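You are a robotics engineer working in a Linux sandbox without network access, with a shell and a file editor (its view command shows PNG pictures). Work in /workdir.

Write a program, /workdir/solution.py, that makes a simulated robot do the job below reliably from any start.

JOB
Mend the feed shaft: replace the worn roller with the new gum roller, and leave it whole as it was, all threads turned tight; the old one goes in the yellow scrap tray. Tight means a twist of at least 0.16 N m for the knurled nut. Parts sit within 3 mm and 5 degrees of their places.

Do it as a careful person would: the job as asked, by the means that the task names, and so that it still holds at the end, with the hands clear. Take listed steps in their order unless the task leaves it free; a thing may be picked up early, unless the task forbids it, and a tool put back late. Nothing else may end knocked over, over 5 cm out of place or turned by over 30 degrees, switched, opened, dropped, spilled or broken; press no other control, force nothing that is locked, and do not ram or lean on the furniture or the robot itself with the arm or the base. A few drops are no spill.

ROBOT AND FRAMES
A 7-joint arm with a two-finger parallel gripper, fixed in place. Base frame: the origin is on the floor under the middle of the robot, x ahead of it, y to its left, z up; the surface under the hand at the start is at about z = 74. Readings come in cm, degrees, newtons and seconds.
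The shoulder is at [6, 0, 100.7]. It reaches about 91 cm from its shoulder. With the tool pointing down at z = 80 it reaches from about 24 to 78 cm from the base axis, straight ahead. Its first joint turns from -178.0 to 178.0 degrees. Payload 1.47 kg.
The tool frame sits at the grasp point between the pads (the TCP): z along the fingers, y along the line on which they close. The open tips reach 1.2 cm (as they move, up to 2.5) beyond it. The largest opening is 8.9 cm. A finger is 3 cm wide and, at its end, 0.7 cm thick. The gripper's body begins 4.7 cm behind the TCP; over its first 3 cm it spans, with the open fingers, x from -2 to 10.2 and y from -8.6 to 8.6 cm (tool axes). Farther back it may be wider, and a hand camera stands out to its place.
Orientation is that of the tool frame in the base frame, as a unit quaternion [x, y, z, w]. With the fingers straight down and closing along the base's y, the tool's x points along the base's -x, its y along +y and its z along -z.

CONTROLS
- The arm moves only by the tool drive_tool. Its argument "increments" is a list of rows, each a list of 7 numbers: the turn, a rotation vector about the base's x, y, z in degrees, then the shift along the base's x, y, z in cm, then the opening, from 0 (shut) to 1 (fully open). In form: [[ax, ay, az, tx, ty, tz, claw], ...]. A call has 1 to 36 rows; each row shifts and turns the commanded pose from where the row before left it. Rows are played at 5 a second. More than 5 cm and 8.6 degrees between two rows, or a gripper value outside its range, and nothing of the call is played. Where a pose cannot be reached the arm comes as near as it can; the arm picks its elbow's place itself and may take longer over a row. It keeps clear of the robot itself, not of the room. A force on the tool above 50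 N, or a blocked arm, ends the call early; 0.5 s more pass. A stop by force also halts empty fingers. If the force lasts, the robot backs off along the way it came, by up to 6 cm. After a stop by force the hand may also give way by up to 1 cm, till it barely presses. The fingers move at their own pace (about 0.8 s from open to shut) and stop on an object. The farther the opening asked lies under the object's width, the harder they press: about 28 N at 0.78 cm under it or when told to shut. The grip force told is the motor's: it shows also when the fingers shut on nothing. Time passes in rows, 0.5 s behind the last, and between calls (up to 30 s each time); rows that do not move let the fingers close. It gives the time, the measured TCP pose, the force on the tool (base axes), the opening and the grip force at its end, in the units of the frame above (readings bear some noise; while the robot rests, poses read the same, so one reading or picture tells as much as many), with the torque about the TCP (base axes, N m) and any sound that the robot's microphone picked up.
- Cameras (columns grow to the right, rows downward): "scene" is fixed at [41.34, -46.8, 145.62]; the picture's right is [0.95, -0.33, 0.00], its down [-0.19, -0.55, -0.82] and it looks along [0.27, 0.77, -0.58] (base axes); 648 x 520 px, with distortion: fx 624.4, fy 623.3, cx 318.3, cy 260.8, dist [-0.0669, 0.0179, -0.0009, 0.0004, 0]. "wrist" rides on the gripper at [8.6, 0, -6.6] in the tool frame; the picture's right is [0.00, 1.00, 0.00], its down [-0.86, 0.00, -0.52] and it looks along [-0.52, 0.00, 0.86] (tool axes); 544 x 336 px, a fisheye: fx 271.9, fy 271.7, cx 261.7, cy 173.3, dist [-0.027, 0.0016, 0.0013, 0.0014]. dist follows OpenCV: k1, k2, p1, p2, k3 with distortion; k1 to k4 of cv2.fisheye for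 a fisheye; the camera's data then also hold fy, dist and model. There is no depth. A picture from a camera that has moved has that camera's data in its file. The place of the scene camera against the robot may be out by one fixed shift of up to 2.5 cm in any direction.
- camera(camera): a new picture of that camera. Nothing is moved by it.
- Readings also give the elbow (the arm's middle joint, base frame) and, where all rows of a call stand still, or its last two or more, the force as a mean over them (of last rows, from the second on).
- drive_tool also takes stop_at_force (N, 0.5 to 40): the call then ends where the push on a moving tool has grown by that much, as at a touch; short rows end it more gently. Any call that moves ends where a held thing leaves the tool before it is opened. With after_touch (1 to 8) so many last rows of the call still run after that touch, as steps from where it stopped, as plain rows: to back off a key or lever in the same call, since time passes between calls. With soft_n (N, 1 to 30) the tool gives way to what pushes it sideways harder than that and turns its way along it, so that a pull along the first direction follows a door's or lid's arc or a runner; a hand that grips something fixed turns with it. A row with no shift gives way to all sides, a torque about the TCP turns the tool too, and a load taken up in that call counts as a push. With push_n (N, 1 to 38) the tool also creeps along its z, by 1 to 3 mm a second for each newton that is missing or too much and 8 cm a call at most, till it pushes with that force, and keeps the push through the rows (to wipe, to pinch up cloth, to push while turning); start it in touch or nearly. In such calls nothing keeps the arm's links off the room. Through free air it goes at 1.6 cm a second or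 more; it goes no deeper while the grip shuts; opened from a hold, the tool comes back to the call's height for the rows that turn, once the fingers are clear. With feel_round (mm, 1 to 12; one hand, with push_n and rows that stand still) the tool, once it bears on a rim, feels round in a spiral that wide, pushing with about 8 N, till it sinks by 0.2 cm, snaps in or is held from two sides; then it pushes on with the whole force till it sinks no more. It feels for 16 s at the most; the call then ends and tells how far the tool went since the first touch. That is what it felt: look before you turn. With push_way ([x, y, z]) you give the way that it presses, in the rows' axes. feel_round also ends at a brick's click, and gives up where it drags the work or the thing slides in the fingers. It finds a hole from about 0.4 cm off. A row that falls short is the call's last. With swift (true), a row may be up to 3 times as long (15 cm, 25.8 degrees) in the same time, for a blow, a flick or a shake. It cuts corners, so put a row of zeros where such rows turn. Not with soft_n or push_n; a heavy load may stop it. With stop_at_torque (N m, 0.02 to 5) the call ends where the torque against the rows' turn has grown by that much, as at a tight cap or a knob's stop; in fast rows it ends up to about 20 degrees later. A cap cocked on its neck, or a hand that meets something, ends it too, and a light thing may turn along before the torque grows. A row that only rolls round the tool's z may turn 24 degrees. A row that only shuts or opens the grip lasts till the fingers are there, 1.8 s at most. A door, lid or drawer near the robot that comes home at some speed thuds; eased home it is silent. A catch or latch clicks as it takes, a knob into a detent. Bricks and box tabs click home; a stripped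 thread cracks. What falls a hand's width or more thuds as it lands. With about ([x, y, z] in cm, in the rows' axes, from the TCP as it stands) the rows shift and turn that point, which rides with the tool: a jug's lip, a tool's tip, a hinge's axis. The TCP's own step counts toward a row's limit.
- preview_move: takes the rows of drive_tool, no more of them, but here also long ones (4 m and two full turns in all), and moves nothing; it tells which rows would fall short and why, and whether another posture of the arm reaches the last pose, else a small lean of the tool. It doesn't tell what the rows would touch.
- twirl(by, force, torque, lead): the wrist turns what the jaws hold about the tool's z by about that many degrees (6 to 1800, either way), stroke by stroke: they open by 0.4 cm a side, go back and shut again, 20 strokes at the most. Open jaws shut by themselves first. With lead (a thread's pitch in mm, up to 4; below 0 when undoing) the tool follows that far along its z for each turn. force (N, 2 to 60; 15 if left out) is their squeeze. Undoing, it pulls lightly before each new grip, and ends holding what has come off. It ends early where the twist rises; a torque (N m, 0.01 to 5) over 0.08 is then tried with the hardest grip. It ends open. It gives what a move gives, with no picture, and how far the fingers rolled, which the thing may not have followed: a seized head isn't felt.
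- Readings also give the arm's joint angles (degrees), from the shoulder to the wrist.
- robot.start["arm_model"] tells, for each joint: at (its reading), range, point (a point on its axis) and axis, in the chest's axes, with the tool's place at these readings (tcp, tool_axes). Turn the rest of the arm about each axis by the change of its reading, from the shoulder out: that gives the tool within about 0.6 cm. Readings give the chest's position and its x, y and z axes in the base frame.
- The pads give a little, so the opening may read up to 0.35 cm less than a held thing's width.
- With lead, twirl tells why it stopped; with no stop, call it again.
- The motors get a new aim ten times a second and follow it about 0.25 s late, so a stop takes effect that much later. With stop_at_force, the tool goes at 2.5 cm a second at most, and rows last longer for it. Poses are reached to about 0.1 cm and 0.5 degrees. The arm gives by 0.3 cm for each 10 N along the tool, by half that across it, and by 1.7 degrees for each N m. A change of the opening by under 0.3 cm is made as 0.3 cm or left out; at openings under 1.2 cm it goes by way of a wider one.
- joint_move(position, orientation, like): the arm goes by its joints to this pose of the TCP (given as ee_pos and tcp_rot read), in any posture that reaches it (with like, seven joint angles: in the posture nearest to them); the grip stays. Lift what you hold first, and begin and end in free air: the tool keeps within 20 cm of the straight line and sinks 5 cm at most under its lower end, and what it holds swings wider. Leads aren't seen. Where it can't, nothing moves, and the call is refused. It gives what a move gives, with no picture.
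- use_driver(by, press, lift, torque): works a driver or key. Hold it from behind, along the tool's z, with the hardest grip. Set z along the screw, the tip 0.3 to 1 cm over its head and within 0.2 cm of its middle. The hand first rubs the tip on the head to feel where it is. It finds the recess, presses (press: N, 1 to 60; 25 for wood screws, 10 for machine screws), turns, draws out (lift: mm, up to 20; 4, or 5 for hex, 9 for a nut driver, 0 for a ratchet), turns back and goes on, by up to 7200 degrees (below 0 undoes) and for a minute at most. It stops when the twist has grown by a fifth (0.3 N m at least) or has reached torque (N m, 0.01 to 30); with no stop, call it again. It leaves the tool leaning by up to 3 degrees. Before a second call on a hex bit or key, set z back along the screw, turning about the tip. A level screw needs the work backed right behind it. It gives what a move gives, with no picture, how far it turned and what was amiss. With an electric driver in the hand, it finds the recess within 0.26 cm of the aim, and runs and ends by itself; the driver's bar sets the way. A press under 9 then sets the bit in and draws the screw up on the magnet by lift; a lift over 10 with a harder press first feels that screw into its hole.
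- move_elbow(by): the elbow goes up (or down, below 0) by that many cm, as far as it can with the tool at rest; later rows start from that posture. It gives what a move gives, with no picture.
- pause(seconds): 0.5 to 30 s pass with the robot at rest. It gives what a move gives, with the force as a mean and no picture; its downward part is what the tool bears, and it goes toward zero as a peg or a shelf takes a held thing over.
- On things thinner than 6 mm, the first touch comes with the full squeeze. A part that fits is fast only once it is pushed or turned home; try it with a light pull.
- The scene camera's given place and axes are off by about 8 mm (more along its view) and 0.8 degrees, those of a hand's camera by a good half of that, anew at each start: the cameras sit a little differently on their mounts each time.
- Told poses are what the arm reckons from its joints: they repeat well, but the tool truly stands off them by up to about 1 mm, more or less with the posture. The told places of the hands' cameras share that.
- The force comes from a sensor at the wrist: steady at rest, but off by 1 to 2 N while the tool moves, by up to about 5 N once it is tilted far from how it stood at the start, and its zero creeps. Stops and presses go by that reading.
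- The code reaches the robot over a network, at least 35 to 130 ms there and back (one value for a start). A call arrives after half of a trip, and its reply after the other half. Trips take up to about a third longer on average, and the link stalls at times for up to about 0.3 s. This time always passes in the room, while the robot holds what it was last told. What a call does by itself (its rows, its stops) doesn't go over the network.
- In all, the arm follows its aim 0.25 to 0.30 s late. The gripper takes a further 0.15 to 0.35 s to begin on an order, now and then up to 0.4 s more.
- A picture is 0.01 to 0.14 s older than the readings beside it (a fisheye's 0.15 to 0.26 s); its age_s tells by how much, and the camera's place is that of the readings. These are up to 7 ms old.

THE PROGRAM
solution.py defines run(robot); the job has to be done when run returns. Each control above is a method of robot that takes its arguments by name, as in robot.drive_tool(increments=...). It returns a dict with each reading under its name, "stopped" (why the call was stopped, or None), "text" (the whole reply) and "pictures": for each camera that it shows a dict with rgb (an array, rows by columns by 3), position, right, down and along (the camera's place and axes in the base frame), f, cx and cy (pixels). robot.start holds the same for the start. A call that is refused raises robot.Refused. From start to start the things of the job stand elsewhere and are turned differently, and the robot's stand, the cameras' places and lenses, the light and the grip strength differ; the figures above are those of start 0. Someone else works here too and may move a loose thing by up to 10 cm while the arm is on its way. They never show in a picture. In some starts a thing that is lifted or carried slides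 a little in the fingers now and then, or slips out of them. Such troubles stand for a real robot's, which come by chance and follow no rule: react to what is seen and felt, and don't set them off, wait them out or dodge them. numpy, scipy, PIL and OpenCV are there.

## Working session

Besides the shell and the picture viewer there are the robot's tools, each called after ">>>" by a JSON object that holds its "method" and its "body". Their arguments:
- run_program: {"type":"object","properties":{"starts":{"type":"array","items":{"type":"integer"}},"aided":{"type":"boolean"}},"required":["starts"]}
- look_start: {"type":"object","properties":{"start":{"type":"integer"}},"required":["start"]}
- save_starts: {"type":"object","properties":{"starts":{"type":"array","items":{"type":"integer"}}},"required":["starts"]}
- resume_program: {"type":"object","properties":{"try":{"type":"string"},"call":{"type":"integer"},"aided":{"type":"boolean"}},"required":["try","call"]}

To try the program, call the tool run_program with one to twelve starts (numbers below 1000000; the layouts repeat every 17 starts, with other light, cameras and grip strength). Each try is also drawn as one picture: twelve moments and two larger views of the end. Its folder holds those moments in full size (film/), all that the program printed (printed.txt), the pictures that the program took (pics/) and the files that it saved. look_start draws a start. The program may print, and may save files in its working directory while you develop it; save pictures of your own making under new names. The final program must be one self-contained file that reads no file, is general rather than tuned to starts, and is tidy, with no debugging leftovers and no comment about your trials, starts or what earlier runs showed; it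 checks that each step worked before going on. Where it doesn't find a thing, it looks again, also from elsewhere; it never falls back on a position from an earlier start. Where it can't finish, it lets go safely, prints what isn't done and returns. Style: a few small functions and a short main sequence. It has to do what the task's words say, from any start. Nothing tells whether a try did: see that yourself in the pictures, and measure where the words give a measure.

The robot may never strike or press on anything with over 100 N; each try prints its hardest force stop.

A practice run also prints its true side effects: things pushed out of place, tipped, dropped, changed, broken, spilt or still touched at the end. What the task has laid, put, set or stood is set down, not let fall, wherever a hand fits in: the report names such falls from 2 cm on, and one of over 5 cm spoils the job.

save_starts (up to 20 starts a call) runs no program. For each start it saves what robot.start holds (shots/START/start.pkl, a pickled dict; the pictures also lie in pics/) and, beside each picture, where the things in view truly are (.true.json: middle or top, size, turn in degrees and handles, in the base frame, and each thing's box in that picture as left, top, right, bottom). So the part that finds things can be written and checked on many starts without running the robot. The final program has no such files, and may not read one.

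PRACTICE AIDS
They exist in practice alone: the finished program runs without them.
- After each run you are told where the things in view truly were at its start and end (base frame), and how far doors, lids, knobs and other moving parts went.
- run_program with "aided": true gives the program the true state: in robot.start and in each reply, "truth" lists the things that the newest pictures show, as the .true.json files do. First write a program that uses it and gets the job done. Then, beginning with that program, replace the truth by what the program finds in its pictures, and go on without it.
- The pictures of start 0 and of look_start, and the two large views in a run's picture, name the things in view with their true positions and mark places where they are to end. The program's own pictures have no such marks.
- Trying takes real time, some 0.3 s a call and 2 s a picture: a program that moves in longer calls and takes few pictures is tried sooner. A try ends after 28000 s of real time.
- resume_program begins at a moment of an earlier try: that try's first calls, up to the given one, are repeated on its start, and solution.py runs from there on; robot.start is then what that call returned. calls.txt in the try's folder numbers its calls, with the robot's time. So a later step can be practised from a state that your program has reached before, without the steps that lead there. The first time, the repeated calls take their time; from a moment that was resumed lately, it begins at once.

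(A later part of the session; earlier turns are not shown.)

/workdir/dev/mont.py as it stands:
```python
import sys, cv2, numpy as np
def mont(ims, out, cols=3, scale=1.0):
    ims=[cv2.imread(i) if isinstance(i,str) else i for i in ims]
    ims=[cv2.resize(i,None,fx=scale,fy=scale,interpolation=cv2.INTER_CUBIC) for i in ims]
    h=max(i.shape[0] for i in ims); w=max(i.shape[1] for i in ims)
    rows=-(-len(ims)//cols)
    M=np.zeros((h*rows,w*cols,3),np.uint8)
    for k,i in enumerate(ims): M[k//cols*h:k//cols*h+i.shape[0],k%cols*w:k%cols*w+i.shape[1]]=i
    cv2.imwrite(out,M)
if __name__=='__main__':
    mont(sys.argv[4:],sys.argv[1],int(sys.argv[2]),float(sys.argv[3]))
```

```bash
cd /workdir; sed -n 430,900p dev/program.py
```

```text
        poses = [hand_pose(at(foot, z), swing, grip.tilt, foot_offset(part, grip)) for z in (TABLE, TRAVEL)]
        if not all(reachable(*pose) for pose in poses):
            return -99
        balls = self.hand_balls(part, grip, foot, swing)[:, None]
        above = np.maximum(balls[..., 2] - columns[:, 2], 0)
        return np.min(np.hypot(apart(balls, columns), above) - balls[..., 3] - columns[:, 3])

    def best_grip(self, part, grips, merit):
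        """The grip and swing for a loose part with the highest merit(room, grip, swing)."""
        columns = self.columns(without=part)
        options = [(self.clearance(part, grip, part.foot, swing, columns), grip, swing)
                   for grip in grips for swing in range(25, 340, 10)]
        room, grip, swing = max(options, key=lambda option: merit(*option))
        if room < -50:
            raise Trouble(f'the {part.name} is out of reach')
        return grip, swing

    def choose_grip(self, part):
        """For a part that lies flat: its own grip if there is room, else the roomiest other one."""
        return self.best_grip(part, [part.grip, *map(spare_grip, (0, 12, 24, 35))], lambda room, grip, swing:
                              min(room, 1.5) + (grip is part.grip) - abs(swing - SWING) / 1000)

    def choose_grip_across(self, part, azimuth):
        """For a part on edge: a grip that closes along the given azimuth."""
        return self.best_grip(part, [spare_grip(-20), spare_grip(35)], lambda room, grip, swing:
                              5 * min(room, 0.5) - abs((heading(part.foot) + swing - azimuth) % 180 - 90) / 10)

    def free_spot(self, part, grip):
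        """The nearest bare place for a part that leaves room to fetch the new roller."""
        columns, new = self.columns(without=part), self.parts[-1]
        taken = columns
        if new in self.loose(without=part):
            new_grip, swing = self.choose_grip(new)
            balls = self.hand_balls(new, new_grip, new.foot, swing)
            taken = np.vstack([columns, balls[balls[:, 2] - balls[:, 3] < TABLE + 5]])
        spots = grid(at(self.shaft, TABLE), 36, 1.5).reshape(-1, 3)
        for spot in sorted(spots, key=lambda s: apart(s, beside(self.shaft, 8, -4))):
            if (np.min(apart(taken, spot) - taken[:, 3]) > 6.2
                    and self.clearance(part, grip, spot, SWING, columns) > 1.5):
                return spot
        raise Trouble('there is no free place on the bench')


# ---------------------------------------------------------------- finding things

LOOKOUTS = [(10, 11), (10, -11), (10, -32), (10, 32), (22, 0)]


def overview(arm, centre, inward, left):
    """A picture from high above, looking straight down."""
    arm.travel(at(beside(centre, inward, left), TABLE + 34), 180, -30)
    return arm.look()


def stack_guesses(arm):
    """Likely places of the shaft: from the start pictures first, then from a look round."""
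    guesses = [find_stack(pic) for pic in arm.robot.start['pictures'].values()]
    yield from (place for place, score in sorted(guesses, key=lambda g: -g[1]) if score > 0.4)
    for bearing in np.radians([0, -40, 40]):
        centre = SHOULDER + 52 * np.array([np.cos(bearing), np.sin(bearing), 0])
        place, score = find_stack(overview(arm, centre, 10, 0))
        if score > 0.3:
            yield place


def unwind(arm, place):
    """Take the plain posture: elbow up and the last joint mid-range."""
    tcp, rotation = hand_pose(at(beside(place, 10, 11), TABLE + 34), 180, -30, np.zeros(3))
    try:
        arm.state = arm.robot.joint_move(position=tcp.tolist(), orientation=rotation.as_quat().tolist(),
                                         like=[float(heading(tcp)), 0, 0, 90, 0, 70, 0])
    except arm.robot.Refused:
        arm.state = arm.robot.move_elbow(by=30)


def find_shaft(arm):
    """The shaft's tip, confirmed in two overviews, and those overviews."""
    for guess in stack_guesses(arm):
        unwind(arm, guess)
        pics = [overview(arm, guess, *lookout) for lookout in LOOKOUTS[:2]]
        (first, score1), (second, score2) = [find_tip(pic, guess, 12) for pic in pics]
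        if min(score1, score2) > 0.15 and apart(first, second) < 3:
            return (first + second) / 2, pics
    raise Trouble('the shaft was not found')


def calibrate(arm, tip):
    """Find the tip's exact place and the wrist camera's mounting error from views all round the tip."""
    pics = []
    for swing, inward, height in ((180, 7, 6), (225, 0, 4), (135, 6, 9), (90, 0, 4), (SWING, 5, 10), (SWING, 0, 4)):
        arm.move(beside(tip, inward, 0) + height * UP, swing, 0)
        pics.append(arm.look())

    def misfit(x, pixels):
        misses = [project(corrected(pic, x[2:]), at(x, TIP)) - seen for pic, seen in zip(pics, pixels)]
        return np.r_[np.ravel(misses) / 0.7, x[2:] / [0.4, 0.4, 1.0, 0.4, 0.4, 0.4]]

    pixels = [project(pic, find_tip(pic, tip, 3)[0]) for pic in pics]
    x = least_squares(misfit, np.r_[tip[:2], np.zeros(6)], args=(pixels,), loss='soft_l1').x
    views = [corrected(pic, x[2:]) for pic in pics]
    pixels = [project(view, refine(view, TIP_RINGS, at(x, TIP))) for view in views]
    x = least_squares(misfit, x, args=(pixels,), loss='soft_l1').x
    if np.median(abs(misfit(x, pixels)[:-6])) > 3:
        raise Trouble('the views of the shaft do not agree')
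    arm.camera_error = x[2:]
    return at(x, TIP)


def spot_part(pic, bench, part, centre, span, ruled_out=()):
    """Foot and score of the best match to a part lying flat at the centre's height, clear of known things."""
    places, scores = ring_scores(pic, part.rings, centre + part.height * UP, span, 0.1 if span < 15 else 0.15)
    scores *= bench.lookup(bench.top, places) if centre[2] < PLATE else apart(places, bench.shaft) < 7
    for place in [bench.shaft, *[other.foot for other in bench.loose(without=part)]]:
        scores[apart(places, place) < 3] = 0
    for place in ruled_out:
        scores[apart(places, place) < 1.5] = 0
    for _ in range(8):
        top, score = best_place(places, scores)
        square = grid(top, part.width / 2, 0.2)
        face = colours(pic, square)[abs(apart(square, top) - 0.38 * part.width) < 0.2]
        if (is_red(face).mean() > 0.5) == part.red:
            return at(top, centre[2]), score
        scores[apart(places, top) < 1.5] = 0
    return centre, 0


def spot_stray(pics, bench, part, centre, span):
    """The largest patch that hides bare bench in all the pictures and is no known thing, or None."""
    places = grid(at(centre, TABLE + 1.5), span, 0.2)
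    hidden = bench.lookup(bench.bare, places) & (bare_places(pics, places) == 0)
    for other in bench.loose(without=part):
        hidden &= apart(places, other.foot) > other.width / 2 + 1
    return largest_patch(hidden, places)


def overviews(arm, bench, taken=()):
    """Pictures from one lookout after another, beginning with those already taken."""
    yield from taken
    for lookout in LOOKOUTS[len(taken):]:
        yield overview(arm, bench.shaft, *lookout)


def search_part(pics, bench, part, ruled_out=()):
    """Where on the whole bench a part lies flat, or None."""
    best, best_score = None, 0.28
    for count, pic in enumerate(pics, 1):
        foot, score = spot_part(pic, bench, part, at(bench.shaft, TABLE), 45, ruled_out)
        if score > best_score:
            best, best_score = foot, score
        if best_score > 0.38 and count > 1:
            break
    return best


def search_tray(pics, bench):
    for pic in pics:
        tray = find_tray(pic, bench.shaft)
        if tray:
            return tray
    raise Trouble('the scrap tray was not found')


def survey(arm, parts):
    """Find the shaft, the tray, the new roller and the free part of the bench."""
    tip, pics = find_shaft(arm)
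    shaft = calibrate(arm, tip)
    pics = [corrected(pic, arm.camera_error) for pic in pics]
    bench, new = Bench(parts, shaft, pics), parts[-1]
    for part in parts[:-1]:
        part.foot = at(shaft, part.seat)
    bench.tray = search_tray(overviews(arm, bench, pics), bench)
    new.foot = search_part(overviews(arm, bench, pics), bench, new)
    if new.foot is None:
        raise Trouble('the new roller was not found')
    bench.bare[apart(bench.places, new.foot) < 3.8] = 1
    return bench


def sight(arm, bench, part):
    """Where a part is seen lying flat, on the bench or the plate, from close by; or None."""
    pic = arm.look()
    matches = [spot_part(pic, bench, part, at(part.foot, level), 12) for level in (TABLE, PLATE)]
    foot, score = max(matches, key=lambda match: match[1])
    return at(refine(pic, part.rings, foot + part.height * UP), foot[2]) if score > 0.35 else None


def level_on_shaft(arm, bench, part):
    """Height of the part's underside on the shaft as seen from above, or None if it is not there."""
    level, score = find_level(arm.look(), part, bench.shaft, part.seat - 0.6, TIP + 0.3)
    return level if score > 0.2 else None


# ---------------------------------------------------------------- handling parts

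def grasp(arm, part, swing, tilt, slack=0.0):
    """Come down round a part from just above it and grip it. Slack allows for a part that lies askew."""
    arm.open(part.width + 1.6 + slack)
    arm.move(at(part.foot, TRAVEL if part.on_shaft else TABLE + 4.5), swing, tilt, within=0.1)
    if not arm.shift_to(part.foot[2], step=0.5, stop_at_force=6):
        arm.move(part.foot, swing, tilt, within=0.08)
    if arm.foot[2] > part.foot[2] + 0.6 + slack:
        raise Trouble(f'the hand met something on its way to the {part.name}')
    arm.close(part)


def unscrew(arm, bench, nut):
    """Turn the nut until it comes off its thread in the fingers."""
    for _ in range(8):
        if 'come off' in arm.twirl(nut, -1800, 0.6):
            arm.held, arm.claw = nut, 0.0
            arm.offset = arm.rotation.inv().apply(at(bench.shaft, arm.foot[2]) - arm.tcp)
            return
    raise Trouble('the nut does not come off')


def take_off(arm, bench, part):
    """Draw the topmost part off the shaft."""
    arm.travel(at(bench.shaft, TRAVEL), SWING, part.grip.tilt, foot_offset(part, part.grip))
    grasp(arm, part, SWING, part.grip.tilt)
    if part is bench.parts[0]:
        unscrew(arm, bench, part)
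    for force in (15, 25, 30):
        if not arm.shift_to(TRAVEL, step=0.5, stop_at_force=force):
            part.on_shaft = False
            return
    raise Trouble(f'the {part.name} sticks on the shaft')


def set_down(arm, part, spot, tilt):
    """Lower the held part until it stands on what is under it, and let go."""
    arm.move(at(spot, TABLE + 5), SWING, tilt)
    if not arm.shift_to(TABLE - 2, step=0.25, stop_at_force=3) or arm.foot[2] > TABLE + 2:
        arm.shift_to(TABLE + 8)
        raise Trouble(f'the {part.name} did not come to rest where it should')
    part.foot = at(arm.foot, TABLE)
    arm.open(arm.gap + 1.0)
    arm.shift_to(TABLE + 8)


def park(arm, bench, part, grip=None):
    """Stand the held part on a free place of the bench, after a look that the place is still free."""
    grip = grip or part.grip
    for _ in range(5):
        spot = bench.free_spot(part, grip)
        arm.travel(at(spot, TABLE + 11.5 - grip.tilt / 10), SWING, grip.tilt)
        blue = blueness(colours(arm.look(), grid(spot, 2.6, 0.2)))
        if np.mean(blue < np.percentile(blue, 90) - 0.35) < 0.1:
            return set_down(arm, part, spot, grip.tilt)
        bench.blocked.append(spot)
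    raise Trouble(f'there is no place for the {part.name}')


def scrap(arm, bench, part):
    """Stand the held part in the middle of the tray, after a look that the tray is still there."""
    for _ in range(4):
        spot = bench.tray.middle + hand_rotation(heading(bench.tray.middle) + SWING, 0).apply([0.8, 0, 0])
        arm.travel(at(spot, TABLE + 7.5), SWING, part.grip.tilt)
        if over_tray(arm.look(), spot):
            return set_down(arm, part, spot, part.grip.tilt)
        bench.tray = search_tray(overviews(arm, bench), bench)
    raise Trouble('the tray was not seen standing still')


def lay_flat(arm, bench, part):
    """Find a fallen part that leans on the plate or stands on its rim, and put it down flat."""
    stray = spot_stray(list(overviews(arm, bench)), bench, part, bench.shaft, 40)
    stray = stray and spot_stray([overview(arm, stray.middle, 4, 0)], bench, part, stray.middle, 5)
    if not stray or stray.length < part.width / 2:
        raise Trouble(f'the {part.name} was not found')
    part.foot, on_rim = stray.middle, apart(stray.middle, bench.shaft) > 9
    grip, swing = bench.choose_grip_across(part, stray.azimuth)
    arm.travel(at(part.foot, TABLE + 8), swing, grip.tilt, foot_offset(part, grip))
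    grasp(arm, part, swing, grip.tilt, slack=0.8)
    arm.shift_to(TABLE + 6)
    park(arm, bench, part, spare_grip(15 - grip.tilt) if on_rim else grip)


def home_in(arm, bench, part):
    """Close in on a loose part until two looks agree on its place. Returns grip and swing for it."""
    ruled_out = []
    for _ in range(8):
        if part.foot is None:
            part.foot = search_part(overviews(arm, bench), bench, part, ruled_out)
        if part.foot is None:
            lay_flat(arm, bench, part)
            ruled_out = []
        grip, swing = bench.choose_grip(part)
        arm.travel(at(part.foot, TABLE + part.height + 10), swing, grip.tilt, foot_offset(part, grip))
        expected, part.foot = part.foot, sight(arm, bench, part)
        if part.foot is None:
            ruled_out.append(expected)
        elif apart(part.foot, expected) < 1.5:
            arm.move(part.foot + (part.height + 5) * UP, swing, grip.tilt)
            near = sight(arm, bench, part)
            if near is not None and apart(near, part.foot) < 0.5:
                part.foot = (near + part.foot) / 2
                return grip, swing
    raise Trouble(f'the {part.name} was not seen lying still')


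def fetch(arm, bench, part):
    """Get the part into the hand with its own grip, from the shaft or from the bench."""
    if part.on_shaft:
        return take_off(arm, bench, part)
    for _ in range(3):
        grip, swing = home_in(arm, bench, part)
        grasp(arm, part, swing, grip.tilt)
        arm.shift_to(TABLE + 6)
        if grip is part.grip:
            return
        park(arm, bench, part, grip)
    raise Trouble(f'there is no room to grip the {part.name}')


def find_bore(arm, bench, part):
    """Lower the held part onto the shaft's tip and feel round until it sinks over it."""
    ahead = hand_rotation(heading(bench.shaft) + SWING, 0).apply([-1, 0, 0])
    for shift in (0, 0.6, -0.6):
        arm.travel(at(bench.shaft + shift * ahead, TRAVEL), SWING, part.grip.tilt)
        felt = arm.drive([np.zeros(6)] * 2, push_n=8, push_way=[0, 0, -1], feel_round=6)
        if 'sank' in felt or arm.foot[2] < TIP - 2:
            return
    raise Trouble(f'the {part.name} does not go over the tip')


def leave_seated(arm, bench, part):
    """Let go of a part on its seat, rise, and see that it has stayed there."""
    part.foot, part.on_shaft = at(bench.shaft, part.seat), True
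    arm.open(part.width + 1.6)
    arm.shift_to(TRAVEL)
    level = level_on_shaft(arm, bench, part)
    if level is not None and level > part.seat + 0.5:
        raise Trouble(f'the {part.name} is not on its seat')


def thread_on(arm, bench, part):
    """Put the held part on the shaft and lead it down to its seat."""
    find_bore(arm, bench, part)
    for force in (10, 14, 18, 22, 22, 26, 26, 26):
        arm.shift_to(part.seat - 0.5, step=0.25, soft_n=1.5, stop_at_force=force)
        if arm.foot[2] < part.seat + 1.1:
            return leave_seated(arm, bench, part)
    raise Trouble(f'the {part.name} does not slide down to its seat')


def screw_on(arm, bench, nut):
    """Start the held nut on its thread, take it afresh, and turn it down until it is tight."""
    find_bore(arm, bench, nut)
    arm.open(nut.width + 0.8)
    arm.shift_to(THREAD_START + 0.2)
    tight = any('torque' in arm.twirl(nut, 1800, NUT_TORQUE) for _ in range(6))
    if not tight or arm.foot[2] > nut.seat + 0.65:
        raise Trouble('the nut is not tight on its seat')
    leave_seated(arm, bench, nut)


def put_aside(arm, bench, part):
    """After trouble: put down whatever is held, and see whether the part is on the shaft."""
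    arm.held = None
    arm.drive([np.zeros(6)] * 3)
    if arm.gripping:
        if apart(arm.foot, bench.shaft) > 1 or arm.foot[2] > TIP - 0.4:
            part.foot, part.on_shaft = None, False
            return park(arm, bench, part, spare_grip(round(arm.angles()[1])))
        arm.shift_to(part.seat - 0.5, step=0.25, soft_n=1.5, stop_at_force=15)
    arm.open(part.width + 1.6)
    if part.on_shaft or part.foot is None:
        arm.travel(at(bench.shaft, TRAVEL), SWING, 0, foot_offset(part, TOP_DOWN))
        level = level_on_shaft(arm, bench, part)
        part.on_shaft = level is not None
        part.foot = at(bench.shaft, level if level > part.seat + 0.5 else part.seat) if part.on_shaft else None


def bring(arm, bench, part, deliver):
    """Fetch a part and deliver it, starting over when that goes wrong."""
    for attempt in range(7):
        try:
            if attempt:
                put_aside(arm, bench, part)
                if deliver is thread_on and part.on_shaft and part.foot[2] == part.seat:
                    return
            fetch(arm, bench, part)
            return deliver(arm, bench, part)
        except Trouble as trouble:
            print(f'Trouble: {trouble}.')
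    raise Trouble(f'the {part.name} could not be handled')


def withdraw(arm):
    """Lower anything still held until it is borne, let go, and take the hand clear."""
    arm.held = None
    if arm.gripping:
        arm.shift_to(TABLE - 1, step=0.3, stop_at_force=4)
    arm.open(arm.gap + 1.0)
    arm.shift_to(max(TRAVEL, arm.foot[2]))
    arm.drive([[0, 0, 0, *(beside(arm.tcp, 4, 0) - arm.tcp + 2 * UP)]] * 3)


def run(robot):
    arm, parts = Arm(robot), make_parts()
    nut, *upper, worn, new = parts
    steps = [(part, park) for part in (nut, *upper)] + [(worn, scrap)]
    steps += [(part, thread_on) for part in (new, *reversed(upper))] + [(nut, screw_on)]
    try:
        bench = survey(arm, parts)
        while steps:
            bring(arm, bench, *steps[0])
            steps.pop(0)
        print('Done: the roller is replaced and the nut is tight.')
    except (Trouble, robot.Refused) as trouble:
        print(f'Stopped: {trouble}. Not done:', '; '.join(f'{do.__name__} {part.name}' for part, do in steps))
    withdraw(arm)
```

```bash
cd /workdir; cat dev/hook.py; cat dev/inject.py; cat dev/lg.py; cat dev/short.sh; ls runs | tail -30
```

```text
# ================= development hook =================
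import pickle as _pk, time as _tm, traceback as _tb, functools as _ft
_LOG = open('log.txt', 'w'); _PICS = []; _CTX = []; _ST = {}
def _w(*a):
    print(*a, file=_LOG); _LOG.flush()
def _fmt(v):
    if isinstance(v, Part): return v.name
    if isinstance(v, (Arm, Bench)): return ''
    if isinstance(v, dict): return 'pic%s' % v.get('no', '')
    if isinstance(v, np.ndarray): return str(np.round(v, 2).tolist()) if v.size < 10 else 'arr'
    if isinstance(v, (float, np.floating)): return '%.2f' % v
    if isinstance(v, (tuple, list)): return '(' + ','.join(_fmt(x) for x in v) + ')'
    if callable(v): return v.__name__
    return str(v)
_KNOWN = {'the tool went since the first touch', 'stopped', 'text', 'time', 'ee_pos', 'tcp_rot', 'wrist_force', 'torque', 'gripper_width', 'finger_force', 'joint angles', 'elbow', "joints allow a turn about the tool's z of", 'chest position', 'chest axes', 'truth', 'pictures', 'mean force', 'taken'}
class _Proxy:
    def __init__(s, r): s._r = r; s.start = r.start; s.Refused = r.Refused; s.n = 0; s.last = r.start
    def __getattr__(s, name):
        def call(**kw):
            s.n += 1
            try: r = getattr(s._r, name)(**kw)
            except s.Refused as e:
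                _w(f'#{s.n} {name} REFUSED {e}'); raise
            arm = _ST.get('arm')
            if name == 'camera':
                pic = r['pictures'][kw['camera']]; pic['no'] = len(_PICS)
                _PICS.append(dict(pic=dict(pic, rgb=cv2.imencode('.png', pic['rgb'])[1]), ctx=list(_CTX), truth=r.get('truth'), err=arm.camera_error.copy(), foot=arm.foot, state={k: s.last[k] for k in ('ee_pos', 'tcp_rot', 'gripper_width')}, call=s.n))
                tr = ''
                if r.get('truth') and _ST.get('part'):
                    key = _ST['part'].name.replace('new', 'gum')
                    tr = [(t['centre'], t['tilt']) for t in r['truth'] if key in t['name'] and 'centre' in t and t['centre'][2] != 78.5]
                _w(f'#{s.n} camera pic{len(_PICS) - 1}', tr)
                return r
            if 'ee_pos' in r: s.last = r
            inc = kw.pop('increments', None)
            what = f'{len(inc)}r {np.round(np.sum(inc, 0)[3:6], 2).tolist()}' if inc else ''
            foot = np.array(r['ee_pos']) + Rotation.from_quat(r['tcp_rot']).apply(arm.offset)
            z = Rotation.from_quat(r['tcp_rot']).as_matrix()
            _w(f"#{s.n} t{r['time']} {name[:5]} {what} {kw if name != 'joint_move' and kw else ''} foot{np.round(foot, 2).tolist()} lean{np.degrees(np.arcsin(z[2, 1])):.1f},{np.degrees(np.arctan2(-z[2, 0], -z[2, 2])):.1f} F{r.get('mean force', r['wrist_force'])} w{r['gripper_width']} q{np.round(r['joint angles']).astype(int).tolist()}".replace(', ', ','),
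               (r['stopped'] or '')[:110], {k: v for k, v in r.items() if k not in _KNOWN and not k.startswith('stopped')} or '')
            return r
        return call
def _trace(f):
    @_ft.wraps(f)
    def g(*a, **k):
        for v in a:
            if isinstance(v, Arm): _ST['arm'] = v
            if isinstance(v, Bench): _ST['bench'] = v
            if isinstance(v, Part) and f.__name__ == 'bring': _ST['part'] = v
        args = ' '.join(x for x in (_fmt(v) for v in a) if x)
        quiet = f.__name__ in _QUIET
        if not quiet: _w('>' * (len(_CTX) + 1), f.__name__, args)
        _CTX.append(f.__name__ + ' ' + args); t = _tm.process_time()
        try: r = f(*a, **k)
        except Exception as e:
            _w('!!', f.__name__, repr(e)); raise
        finally: _CTX.pop()
        if r is not None: _w('  =', f.__name__, args if quiet else '', '->', _fmt(r), '(%.1fs)' % (_tm.process_time() - t))
        if f.__name__ == 'calibrate': _w('  camera error', _fmt(a[0].camera_error))
        return r
    return g
_QUIET = ('spot_stray', 'choose_grip_across', 'over_tray', 'find_tip', 'find_level', 'find_stack', 'find_tray', 'spot_part', 'choose_grip', 'free_spot')
for _n, _f in list(globals().items()):
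    if callable(_f) and getattr(_f, '__code__', None) and not _n.startswith('_') and (_n in _QUIET or _f.__code__.co_varnames[:1] == ('arm',)) and _n not in ('stack_guesses', 'overviews'):
        globals()[_n] = _trace(_f)
Bench.choose_grip_across = _trace(Bench.choose_grip_across); Bench.choose_grip = _trace(Bench.choose_grip); Bench.free_spot = _trace(Bench.free_spot)
_run = run
def run(robot):
    p = _Proxy(robot)
    try: (globals().get('_main') or _run)(p)
    except Exception as e: print("CRASH", repr(e)); _w(_tb.format_exc())
    b = _ST.get('bench')
    _pk.dump(dict(pics=_PICS, bench=b and dict(shaft=b.shaft, tray=b.tray and tuple(b.tray), bare=b.bare, top=b.top)), open('log.pkl', 'wb'))

# ================= development only: leave parts in awkward poses =================
_real_find_bore = find_bore; _DONE = {}
def find_bore(arm, bench, part):
    if part.name in _DONE or len(_DONE) >= 6: return _real_find_bore(arm, bench, part)
    rng = np.random.default_rng(abs(int(bench.shaft[0] * 1000 + bench.shaft[1] * 77777)) + len(_DONE))
    kind = _DONE[part.name] = rng.choice(_KINDS)
    tilt = part.grip.tilt; along = Rotation.from_euler('z', bench.tray.azimuth, degrees=True)
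    _w('INJECT', part.name, kind)
    arm.held = None
    if kind == 'none': arm.held = part; return _real_find_bore(arm, bench, part)
    if kind == 'tip':
        a = rng.uniform(0, 6.28); arm.travel(at(bench.shaft + rng.uniform(0.6, 5) * np.array([np.cos(a), np.sin(a), 0]), TRAVEL), SWING, tilt)
    elif kind == 'open':
        arm.travel(at(bench.free_spot(part, part.grip), TRAVEL), SWING, tilt - rng.uniform(0, 40))
    elif kind == 'rim':
        spot = bench.free_spot(part, part.grip); t = max(tilt - 90, -78); sw = rng.uniform(120, 240)
        arm.travel(at(spot, TABLE + 12), sw, tilt - 50); arm.move(at(spot, TABLE + 10), sw, t)
        arm.shift_to(TABLE + 1.5, step=0.3, stop_at_force=4)
    elif kind == 'plate':
        local = [(4.4, 0), (6.8, 0), (0, 4.8), (6.3, 3.5)][rng.integers(4)]
        cands = [bench.shaft + along.apply([sx * local[0], sy * local[1], 0]) for sx in (-1, 1) for sy in (-1, 1)]
        cands.sort(key=lambda c: apart(c, SHOULDER)); part.foot = at(cands[rng.integers(2)], PLATE)
        g, sw = bench.best_grip(part, [spare_grip(35)], lambda room, g, s: room); spot = part.foot; part.foot = None
        arm.travel(at(spot, TABLE + 8), sw, 35); arm.shift_to(PLATE + 0.8, step=0.3, stop_at_force=4)
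    elif kind == 'tray':
        w = bench.parts[5].foot; d = along.apply([1, 0, 0]); d *= -np.sign(d @ (w - bench.tray.middle))
        arm.travel(at(bench.tray.middle + 4.3 * d, TABLE + 5), SWING, tilt)
    arm.open(part.width + 1.5); arm.shift_to(TRAVEL); arm.robot.pause(seconds=2); arm.look()
    raise Trouble(f'INJECTED {kind} {part.name}')
_KINDS = ['tip', 'open', 'rim', 'rim', 'plate', 'plate', 'tray', 'none', 'none']
import pickle, cv2, numpy as np, sys, glob
sys.path.insert(0,'/workdir/dev')
from mont import mont
np.set_printoptions(precision=2,suppress=True,linewidth=200)
def load(d):
    L=pickle.load(open(f'/workdir/runs/{d}/log.pkl','rb'))
    for e in L['pics']:
        e['pic']['rgb']=cv2.imdecode(e['pic']['rgb'],cv2.IMREAD_COLOR)
    return L
def bgr(e,label=None):
    im=e['pic']['rgb'][:,:,::-1].copy()
    cv2.putText(im,label or f"{e['pic']['no']} {e['ctx'][-1][:40] if e['ctx'] else ''}",(5,14),0,0.5,(0,255,255)); return im
if __name__=='__main__':
    L=load(sys.argv[1]); mont([bgr(L['pics'][int(i)]) for i in sys.argv[2:]],'/workdir/pics/m1.png',3,1.0)
sed -E "s/'stop_at_force'/saf/; s/out of reach, approached as far as the arm can/OOR/; s/stopped in row ([0-9]+): the force on the tool changed.*/STOP\1/; s/ drive / /; s/\[0.0,0.0,([-0-9.]+)\]/dz\1/; s/ \([0-9.]+s\)//; s/'soft_n': 1.5,/soft /; s/ +$//" | cut -c1-${1:-170}
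011_start14
011_start3
011_start8
011_start9
012_start17
012_start18
012_start19
012_start21
012_start22
012_start23
012_start24
012_start27
012_start28
012_start30
012_start32
012_start33
013_start30
014_start30
015_start30
016_start30
017_start34
017_start35
017_start36
017_start37
017_start38
017_start39
017_start40
017_start42
017_start43
017_start46
```

```bash
cd /workdir; cat runs/017_start39/printed.txt | head -30; grep -n "" runs/017_start39/log.txt | sh dev/short.sh 190 | sed -n 45,150p
```

```text
Trouble: the knurled nut is not properly in the fingers.
Trouble: the knurled nut was not found.
Trouble: the knurled nut was not found.
Trouble: the knurled nut was not found.
Trouble: the knurled nut was not found.
Trouble: the knurled nut was not found.
Trouble: the knurled nut was not found.
Stopped: the knurled nut could not be handled. Not done: park knurled nut; park timing pulley; park bearing; park gum roller; park grooved pulley; scrap worn roller; thread_on new roller; thread_on grooved pulley; thread_on gum roller; thread_on bearing; thread_on timing pulley; screw_on knurled nut
45:>>> take_off knurled nut
46:#18 t23.2 2r [-0.31,0.33,0.45]  foot[65.93,-20.1,94.6] lean-0.3,-0.3 F[0.1,0.1,-0.1] w8.88 q[-1,36,-27,70,16,78,127]
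47:>>>> grasp knurled nut 45 0
48:#19 t24.6 1r dz0.0  foot[65.94,-20.11,94.69] lean-0.3,-0.3 F[0.12,0.07,-0.02] w4.8 q[-1,36,-27,70,16,78,127]
49:#20 t25.6 2r [0.01,0.09,-0.09]  foot[65.95,-19.96,94.59] lean0.1,0.0 F[0.0,0.2,0.0] w4.8 q[-1,36,-27,70,16,78,127]
50:#21 t27.6 7r dz-3.29 {saf: 6} foot[65.97,-19.96,91.25] lean0.1,0.0 F[0.2,0.0,-0.1] w4.8 q[0,37,-27,74,16,73,126]
51:#22 t28.6 2r [-0.01,-0.03,0.05]  foot[65.97,-19.98,91.37] lean0.1,0.0 F[0.2,-0.2,-0.2] w4.8 q[0,36,-27,74,16,73,126]
52:#23 t30.2 2r dz0.0  foot[65.98,-20.0,91.37] lean0.1,0.0 F[0.26,-0.3,-0.17] w3.2 q[0,36,-27,74,16,73,126]
53:>>>> unscrew knurled nut
54:#24 t101.0 twirl  {'by': -1800,'force': 25,'torque': 0.6,'lead': -1.5} foot[65.99,-19.99,91.76] lean-0.4,-0.4 F[0.22,0.02,0.29] w4.76 q[-32,36,21,73,-13,74,-158]  {'fingers rolled': -1020
55:#25 t165.2 twirl  {'by': -1800,'force': 25,'torque': 0.6,'lead': -1.5} foot[66.05,-20.02,92.04] lean-0.3,0.6 F[0.29,-0.03,-0.39] w4.76 q[-32,35,20,74,-13,73,-158]  {'fingers rolled': -720
56:#26 t212.1 twirl  {'by': -1800,'force': 25,'torque': 0.6,'lead': -1.5} foot[65.96,-20.05,92.74] lean0.5,0.8 F[0.4,0.3,-0.2] w3.16 q[-33,34,20,74,-12,73,-158] it has come off its thread an
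57:#27 t213.5 4r dz1.86 {saf: 15} foot[65.96,-19.91,94.58] lean0.5,0.8 F[0.5,0.0,-0.3] w3.16 q[-32,34,20,72,-11,76,-159]
58:>> park knurled nut
59:  = choose_grip new roller -> ((35,0.30,1.00),45)
60:  = free_spot knurled nut (0,0,0.20) -> [55.46, -21.5, 74.0]
61:#28 t215.1 4r [-8.66,2.89,2.02]  foot[57.22,-17.11,96.57] lean-0.0,-0.1 F[0.6,-0.1,-0.2] w3.16 q[-38,14,22,97,-5,71,-161]
62:#29 t218.1 36r [0.06,0.11,0.02]  foot[57.4,-17.06,96.56] lean0.1,0.2 F[0.4,-0.1,0.2] w0.0 q[-30,13,13,97,-3,70,-79] stopped in row 14: the held thing left the tool; the commanded pose is 
63:!! park Trouble('the knurled nut is not properly in the fingers')
64:>> put_aside knurled nut
65:#30 t219.3 3r dz0.0  foot[57.39,-17.08,96.56] lean0.1,0.2 F[0.35,-0.03,0.2] w0.0 q[-30,13,13,97,-3,70,-79]
66:#31 t220.9 1r dz0.0  foot[57.39,-17.08,96.56] lean0.1,0.2 F[0.38,-0.01,0.2] w4.76 q[-30,13,13,97,-3,70,-79]
67:#32 t221.9 2r [-0.1,0.02,-0.03]  foot[57.2,-17.08,96.63] lean0.1,0.2 F[0.5,0.0,0.2] w4.76 q[-30,13,13,97,-3,70,-79]
68:#33 t229.5 35r [0.03,0.0,-0.03]  foot[57.2,-17.06,96.61] lean-0.2,-0.2 F[0.6,-0.1,-0.1] w4.76 q[-12,13,-8,97,2,70,134]
69:#34 t230.9 4r [8.76,-2.95,-2.01]  foot[65.9,-19.97,94.55] lean-0.1,-0.0 F[0.6,-0.2,-0.4] w4.76 q[-13,34,-8,70,4,77,133]
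70:>>> level_on_shaft knurled nut
71:#35 camera pic8 [([75.8, -14.0, 74.7], 0)]
72:  = find_level pic8 knurled nut [65.96, -20.0, 92.9] 90.70 93.20 -> (91.20,0.09)
73:>> fetch knurled nut
74:>>> home_in knurled nut
75:>>>> overview [65.96, -20.0, 92.9] 10 11
76:#36 t232.5 4r [-8.67,2.89,2.05]  foot[57.23,-17.04,96.55] lean-0.1,-0.0 F[0.3,-0.3,-0.2] w4.76 q[-11,13,-9,97,2,70,134]
77:#37 t237.5 22r [-0.0,-0.04,0.05]  foot[57.3,-17.15,96.59] lean0.4,0.2 F[0.3,0.1,0.0] w4.76 q[-20,13,2,97,-1,71,1]
78:#38 t239.3 6r [1.32,10.9,11.05]  foot[59.91,-6.4,108.06] lean0.1,-30.0 F[1.0,0.2,-0.9] w4.76 q[-19,-12,11,119,4,43,-3]
79:#39 camera pic9 [([75.8, -14.0, 74.7], 0)]
80:  = overview  -> pic9
81:  = spot_part pic9 knurled nut [65.96, -20.0, 74.0] 45 () -> ([75.86, -13.7, 74.0],0.22)
82:>>>> overview [65.96, -20.0, 92.9] 10 -11
83:#40 t241.6 6r [-6.75,-20.36,-0.06]  foot[52.96,-27.22,107.96] lean-0.1,-30.3 F[1.1,0.2,-0.5] w4.76 q[-30,-12,0,120,0,42,0]
84:#41 camera pic10 [([75.8, -14.0, 74.7], 0)]
85:  = overview  -> pic10
86:  = spot_part pic10 knurled nut [65.96, -20.0, 74.0] 45 () -> ([68.66, -24.5, 74.0],0.17)
87:>>>> overview [65.96, -20.0, 92.9] 10 -32
88:#42 t243.9 6r [-6.32,-19.63,0.05]  foot[46.38,-47.25,108.06] lean-0.0,-29.7 F[1.1,0.4,0.1] w4.76 q[-38,3,-11,102,1,45,-1]
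89:#43 camera pic11 [([75.8, -14.0, 74.7], 0)]
90:  = overview  -> pic11
91:  = spot_part pic11 knurled nut [65.96, -20.0, 74.0] 45 () -> ([76.01, -13.55, 74.0],0.20)
92:>>>> overview [65.96, -20.0, 92.9] 10 32
93:#44 t247.9 15r [19.78,59.49,-0.07]  foot[66.55,13.59,107.91] lean-0.1,-30.2 F[1.2,0.4,-0.9] w4.76 q[-6,3,19,103,-2,44,2]
94:#45 camera pic12 [([75.8, -14.0, 74.7], 0)]
95:  = overview  -> pic12
96:  = spot_part pic12 knurled nut [65.96, -20.0, 74.0] 45 () -> ([75.86, -13.85, 74.0],0.20)
97:>>>> overview [65.96, -20.0, 92.9] 22 0
98:#46 t250.6 9r [-21.42,-25.92,0.1]  foot[45.11,-13.04,107.96] lean-0.0,-29.9 F[1.2,0.4,-0.7] w4.76 q[-22,-38,3,140,3,49,-2]
99:#47 camera pic13 [([75.8, -14.0, 74.7], 0)]
100:  = overview  -> pic13
101:  = spot_part pic13 knurled nut [65.96, -20.0, 74.0] 45 () -> ([75.71, -13.85, 74.0],0.22)
102:>>>> lay_flat knurled nut
103:>>>>> overview [65.96, -20.0, 92.9] 10 11
104:#48 t252.5 5r [14.78,6.38,0.04]  foot[60.0,-6.41,107.97] lean0.0,-30.1 F[1.3,0.8,-0.8] w4.76 q[-17,-12,9,119,3,43,-2]
105:#49 camera pic14 [([75.8, -14.0, 74.7], 0)]
106:  = overview  -> pic14
107:>>>>> overview [65.96, -20.0, 92.9] 10 -11
108:#50 t254.4 6r [-6.84,-20.35,0.03]  foot[52.92,-27.28,108.1] lean-0.1,-29.9 F[1.3,0.1,-0.6] w4.76 q[-27,-12,-3,119,0,43,0]
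109:#51 camera pic15 [([75.8, -14.0, 74.7], 0)]
110:  = overview  -> pic15
111:>>>>> overview [65.96, -20.0, 92.9] 10 -32
112:#52 t256.2 6r [-6.29,-19.56,-0.1]  foot[46.4,-47.23,107.95] lean0.2,-30.3 F[1.0,0.0,0.0] w4.76 q[-36,3,-13,103,1,44,-1]
113:#53 camera pic16 [([75.8, -14.0, 74.7], 0)]
114:  = overview  -> pic16
115:>>>>> overview [65.96, -20.0, 92.9] 10 32
116:#54 t259.9 15r [19.77,59.44,0.06]  foot[66.5,13.65,107.98] lean0.1,-29.6 F[0.9,0.3,-1.2] w4.76 q[-8,3,21,102,-2,45,2]
117:#55 camera pic17 [([75.8, -14.0, 74.7], 0)]
118:  = overview  -> pic17
119:>>>>> overview [65.96, -20.0, 92.9] 22 0
120:#56 t262.4 9r [-21.39,-26.0,0.01]  foot[45.12,-13.1,107.98] lean-0.5,-30.2 F[1.0,0.6,-0.9] w4.76 q[-22,-39,2,140,4,49,-3]
121:#57 camera pic18 [([75.8, -14.0, 74.7], 0)]
122:  = overview  -> pic18
123:  = spot_stray (pic14,pic15,pic16,pic17,pic18) knurled nut [65.96, -20.0, 92.9] 40 -> ([33.56, 12.2, 74.0],4.80,2.40,90.00,arr)
124:>>>>> overview [33.56, 12.2, 74.0] 4 0
125:#58 t264.8 8r [-15.15,22.75,0.03]  foot[29.94,10.57,107.92] lean0.4,-29.7 F[0.8,0.3,-1.4] w4.76 q[5,-74,9,152,16,72,-16]
126:#59 camera pic19 [([75.8, -14.0, 74.7], 0)]
127:  = overview  -> pic19
128:!! lay_flat Trouble('the knurled nut was not found')
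129:!! home_in Trouble('the knurled nut was not found')
130:!! fetch Trouble('the knurled nut was not found')
131:>> put_aside knurled nut
132:#60 t266.1 3r dz0.0  foot[29.96,10.56,107.95] lean0.3,-29.8 F[0.67,0.31,-1.25] w4.76 q[4,-74,8,152,16,72,-16]
133:#61 t266.9 1r dz0.0  foot[29.96,10.56,107.95] lean0.3,-29.8 F[0.65,0.27,-1.24] w4.76 q[4,-74,8,152,16,72,-16]
134:#62 t269.1 8r [26.67,11.73,-10.99]  foot[55.51,21.9,96.6] lean0.1,-0.4 F[0.4,-0.2,-0.1] w4.76 q[-2,14,29,97,-7,70,5]
135:#63 t274.1 22r [-0.07,-0.13,-0.0]  foot[55.46,21.67,96.6] lean-0.2,0.1 F[0.3,-0.2,-0.2] w4.76 q[11,13,14,97,-3,70,137]
136:#64 t277.0 11r [10.51,-41.67,-2.0]  foot[65.91,-20.06,94.63] lean0.2,0.1 F[0.3,0.1,-0.4] w4.76 q[-16,33,-4,70,2,77,134]
137:>>> level_on_shaft knurled nut
138:#65 camera pic20 [([75.8, -14.0, 74.7], 0)]
139:  = find_level pic20 knurled nut [65.96, -20.0, 92.9] 90.70 93.20 -> (91.20,0.07)
140:>> fetch knurled nut
141:>>> home_in knurled nut
142:>>>> overview [65.96, -20.0, 92.9] 10 11
143:#66 t278.8 4r [-8.7,2.92,1.97]  foot[57.27,-17.11,96.63] lean0.1,0.1 F[0.5,0.1,-0.2] w4.76 q[-14,13,-5,97,1,70,134]
144:#67 t283.8 22r [-0.06,-0.03,-0.03]  foot[57.28,-17.12,96.6] lean-0.1,-0.3 F[0.4,-0.2,-0.4] w4.76 q[-23,12,5,97,-1,70,1]
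145:#68 t285.6 6r [1.37,10.88,11.04]  foot[59.88,-6.39,108.03] lean0.1,-29.6 F[1.1,0.2,-0.8] w4.76 q[-18,-12,10,118,3,44,-3]
146:#69 camera pic21 [([75.8, -14.0, 74.7], 0)]
147:  = overview  -> pic21
148:  = spot_part pic21 knurled nut [65.96, -20.0, 74.0] 45 () -> ([75.71, -13.85, 74.0],0.27)
149:>>>> overview [65.96, -20.0, 92.9] 10 -11
150:#70 t287.9 6r [-6.74,-20.37,-0.04]  foot[52.99,-27.31,108.0] lean-0.4,-30.1 F[1.3,0.2,-0.5] w4.76 q[-32,-12,2,119,1,43,-1]
```

```bash
cd /workdir; python3 dev/lg.py 017_start39 8 9 10 11 12 13
```

```text
(no output)
```

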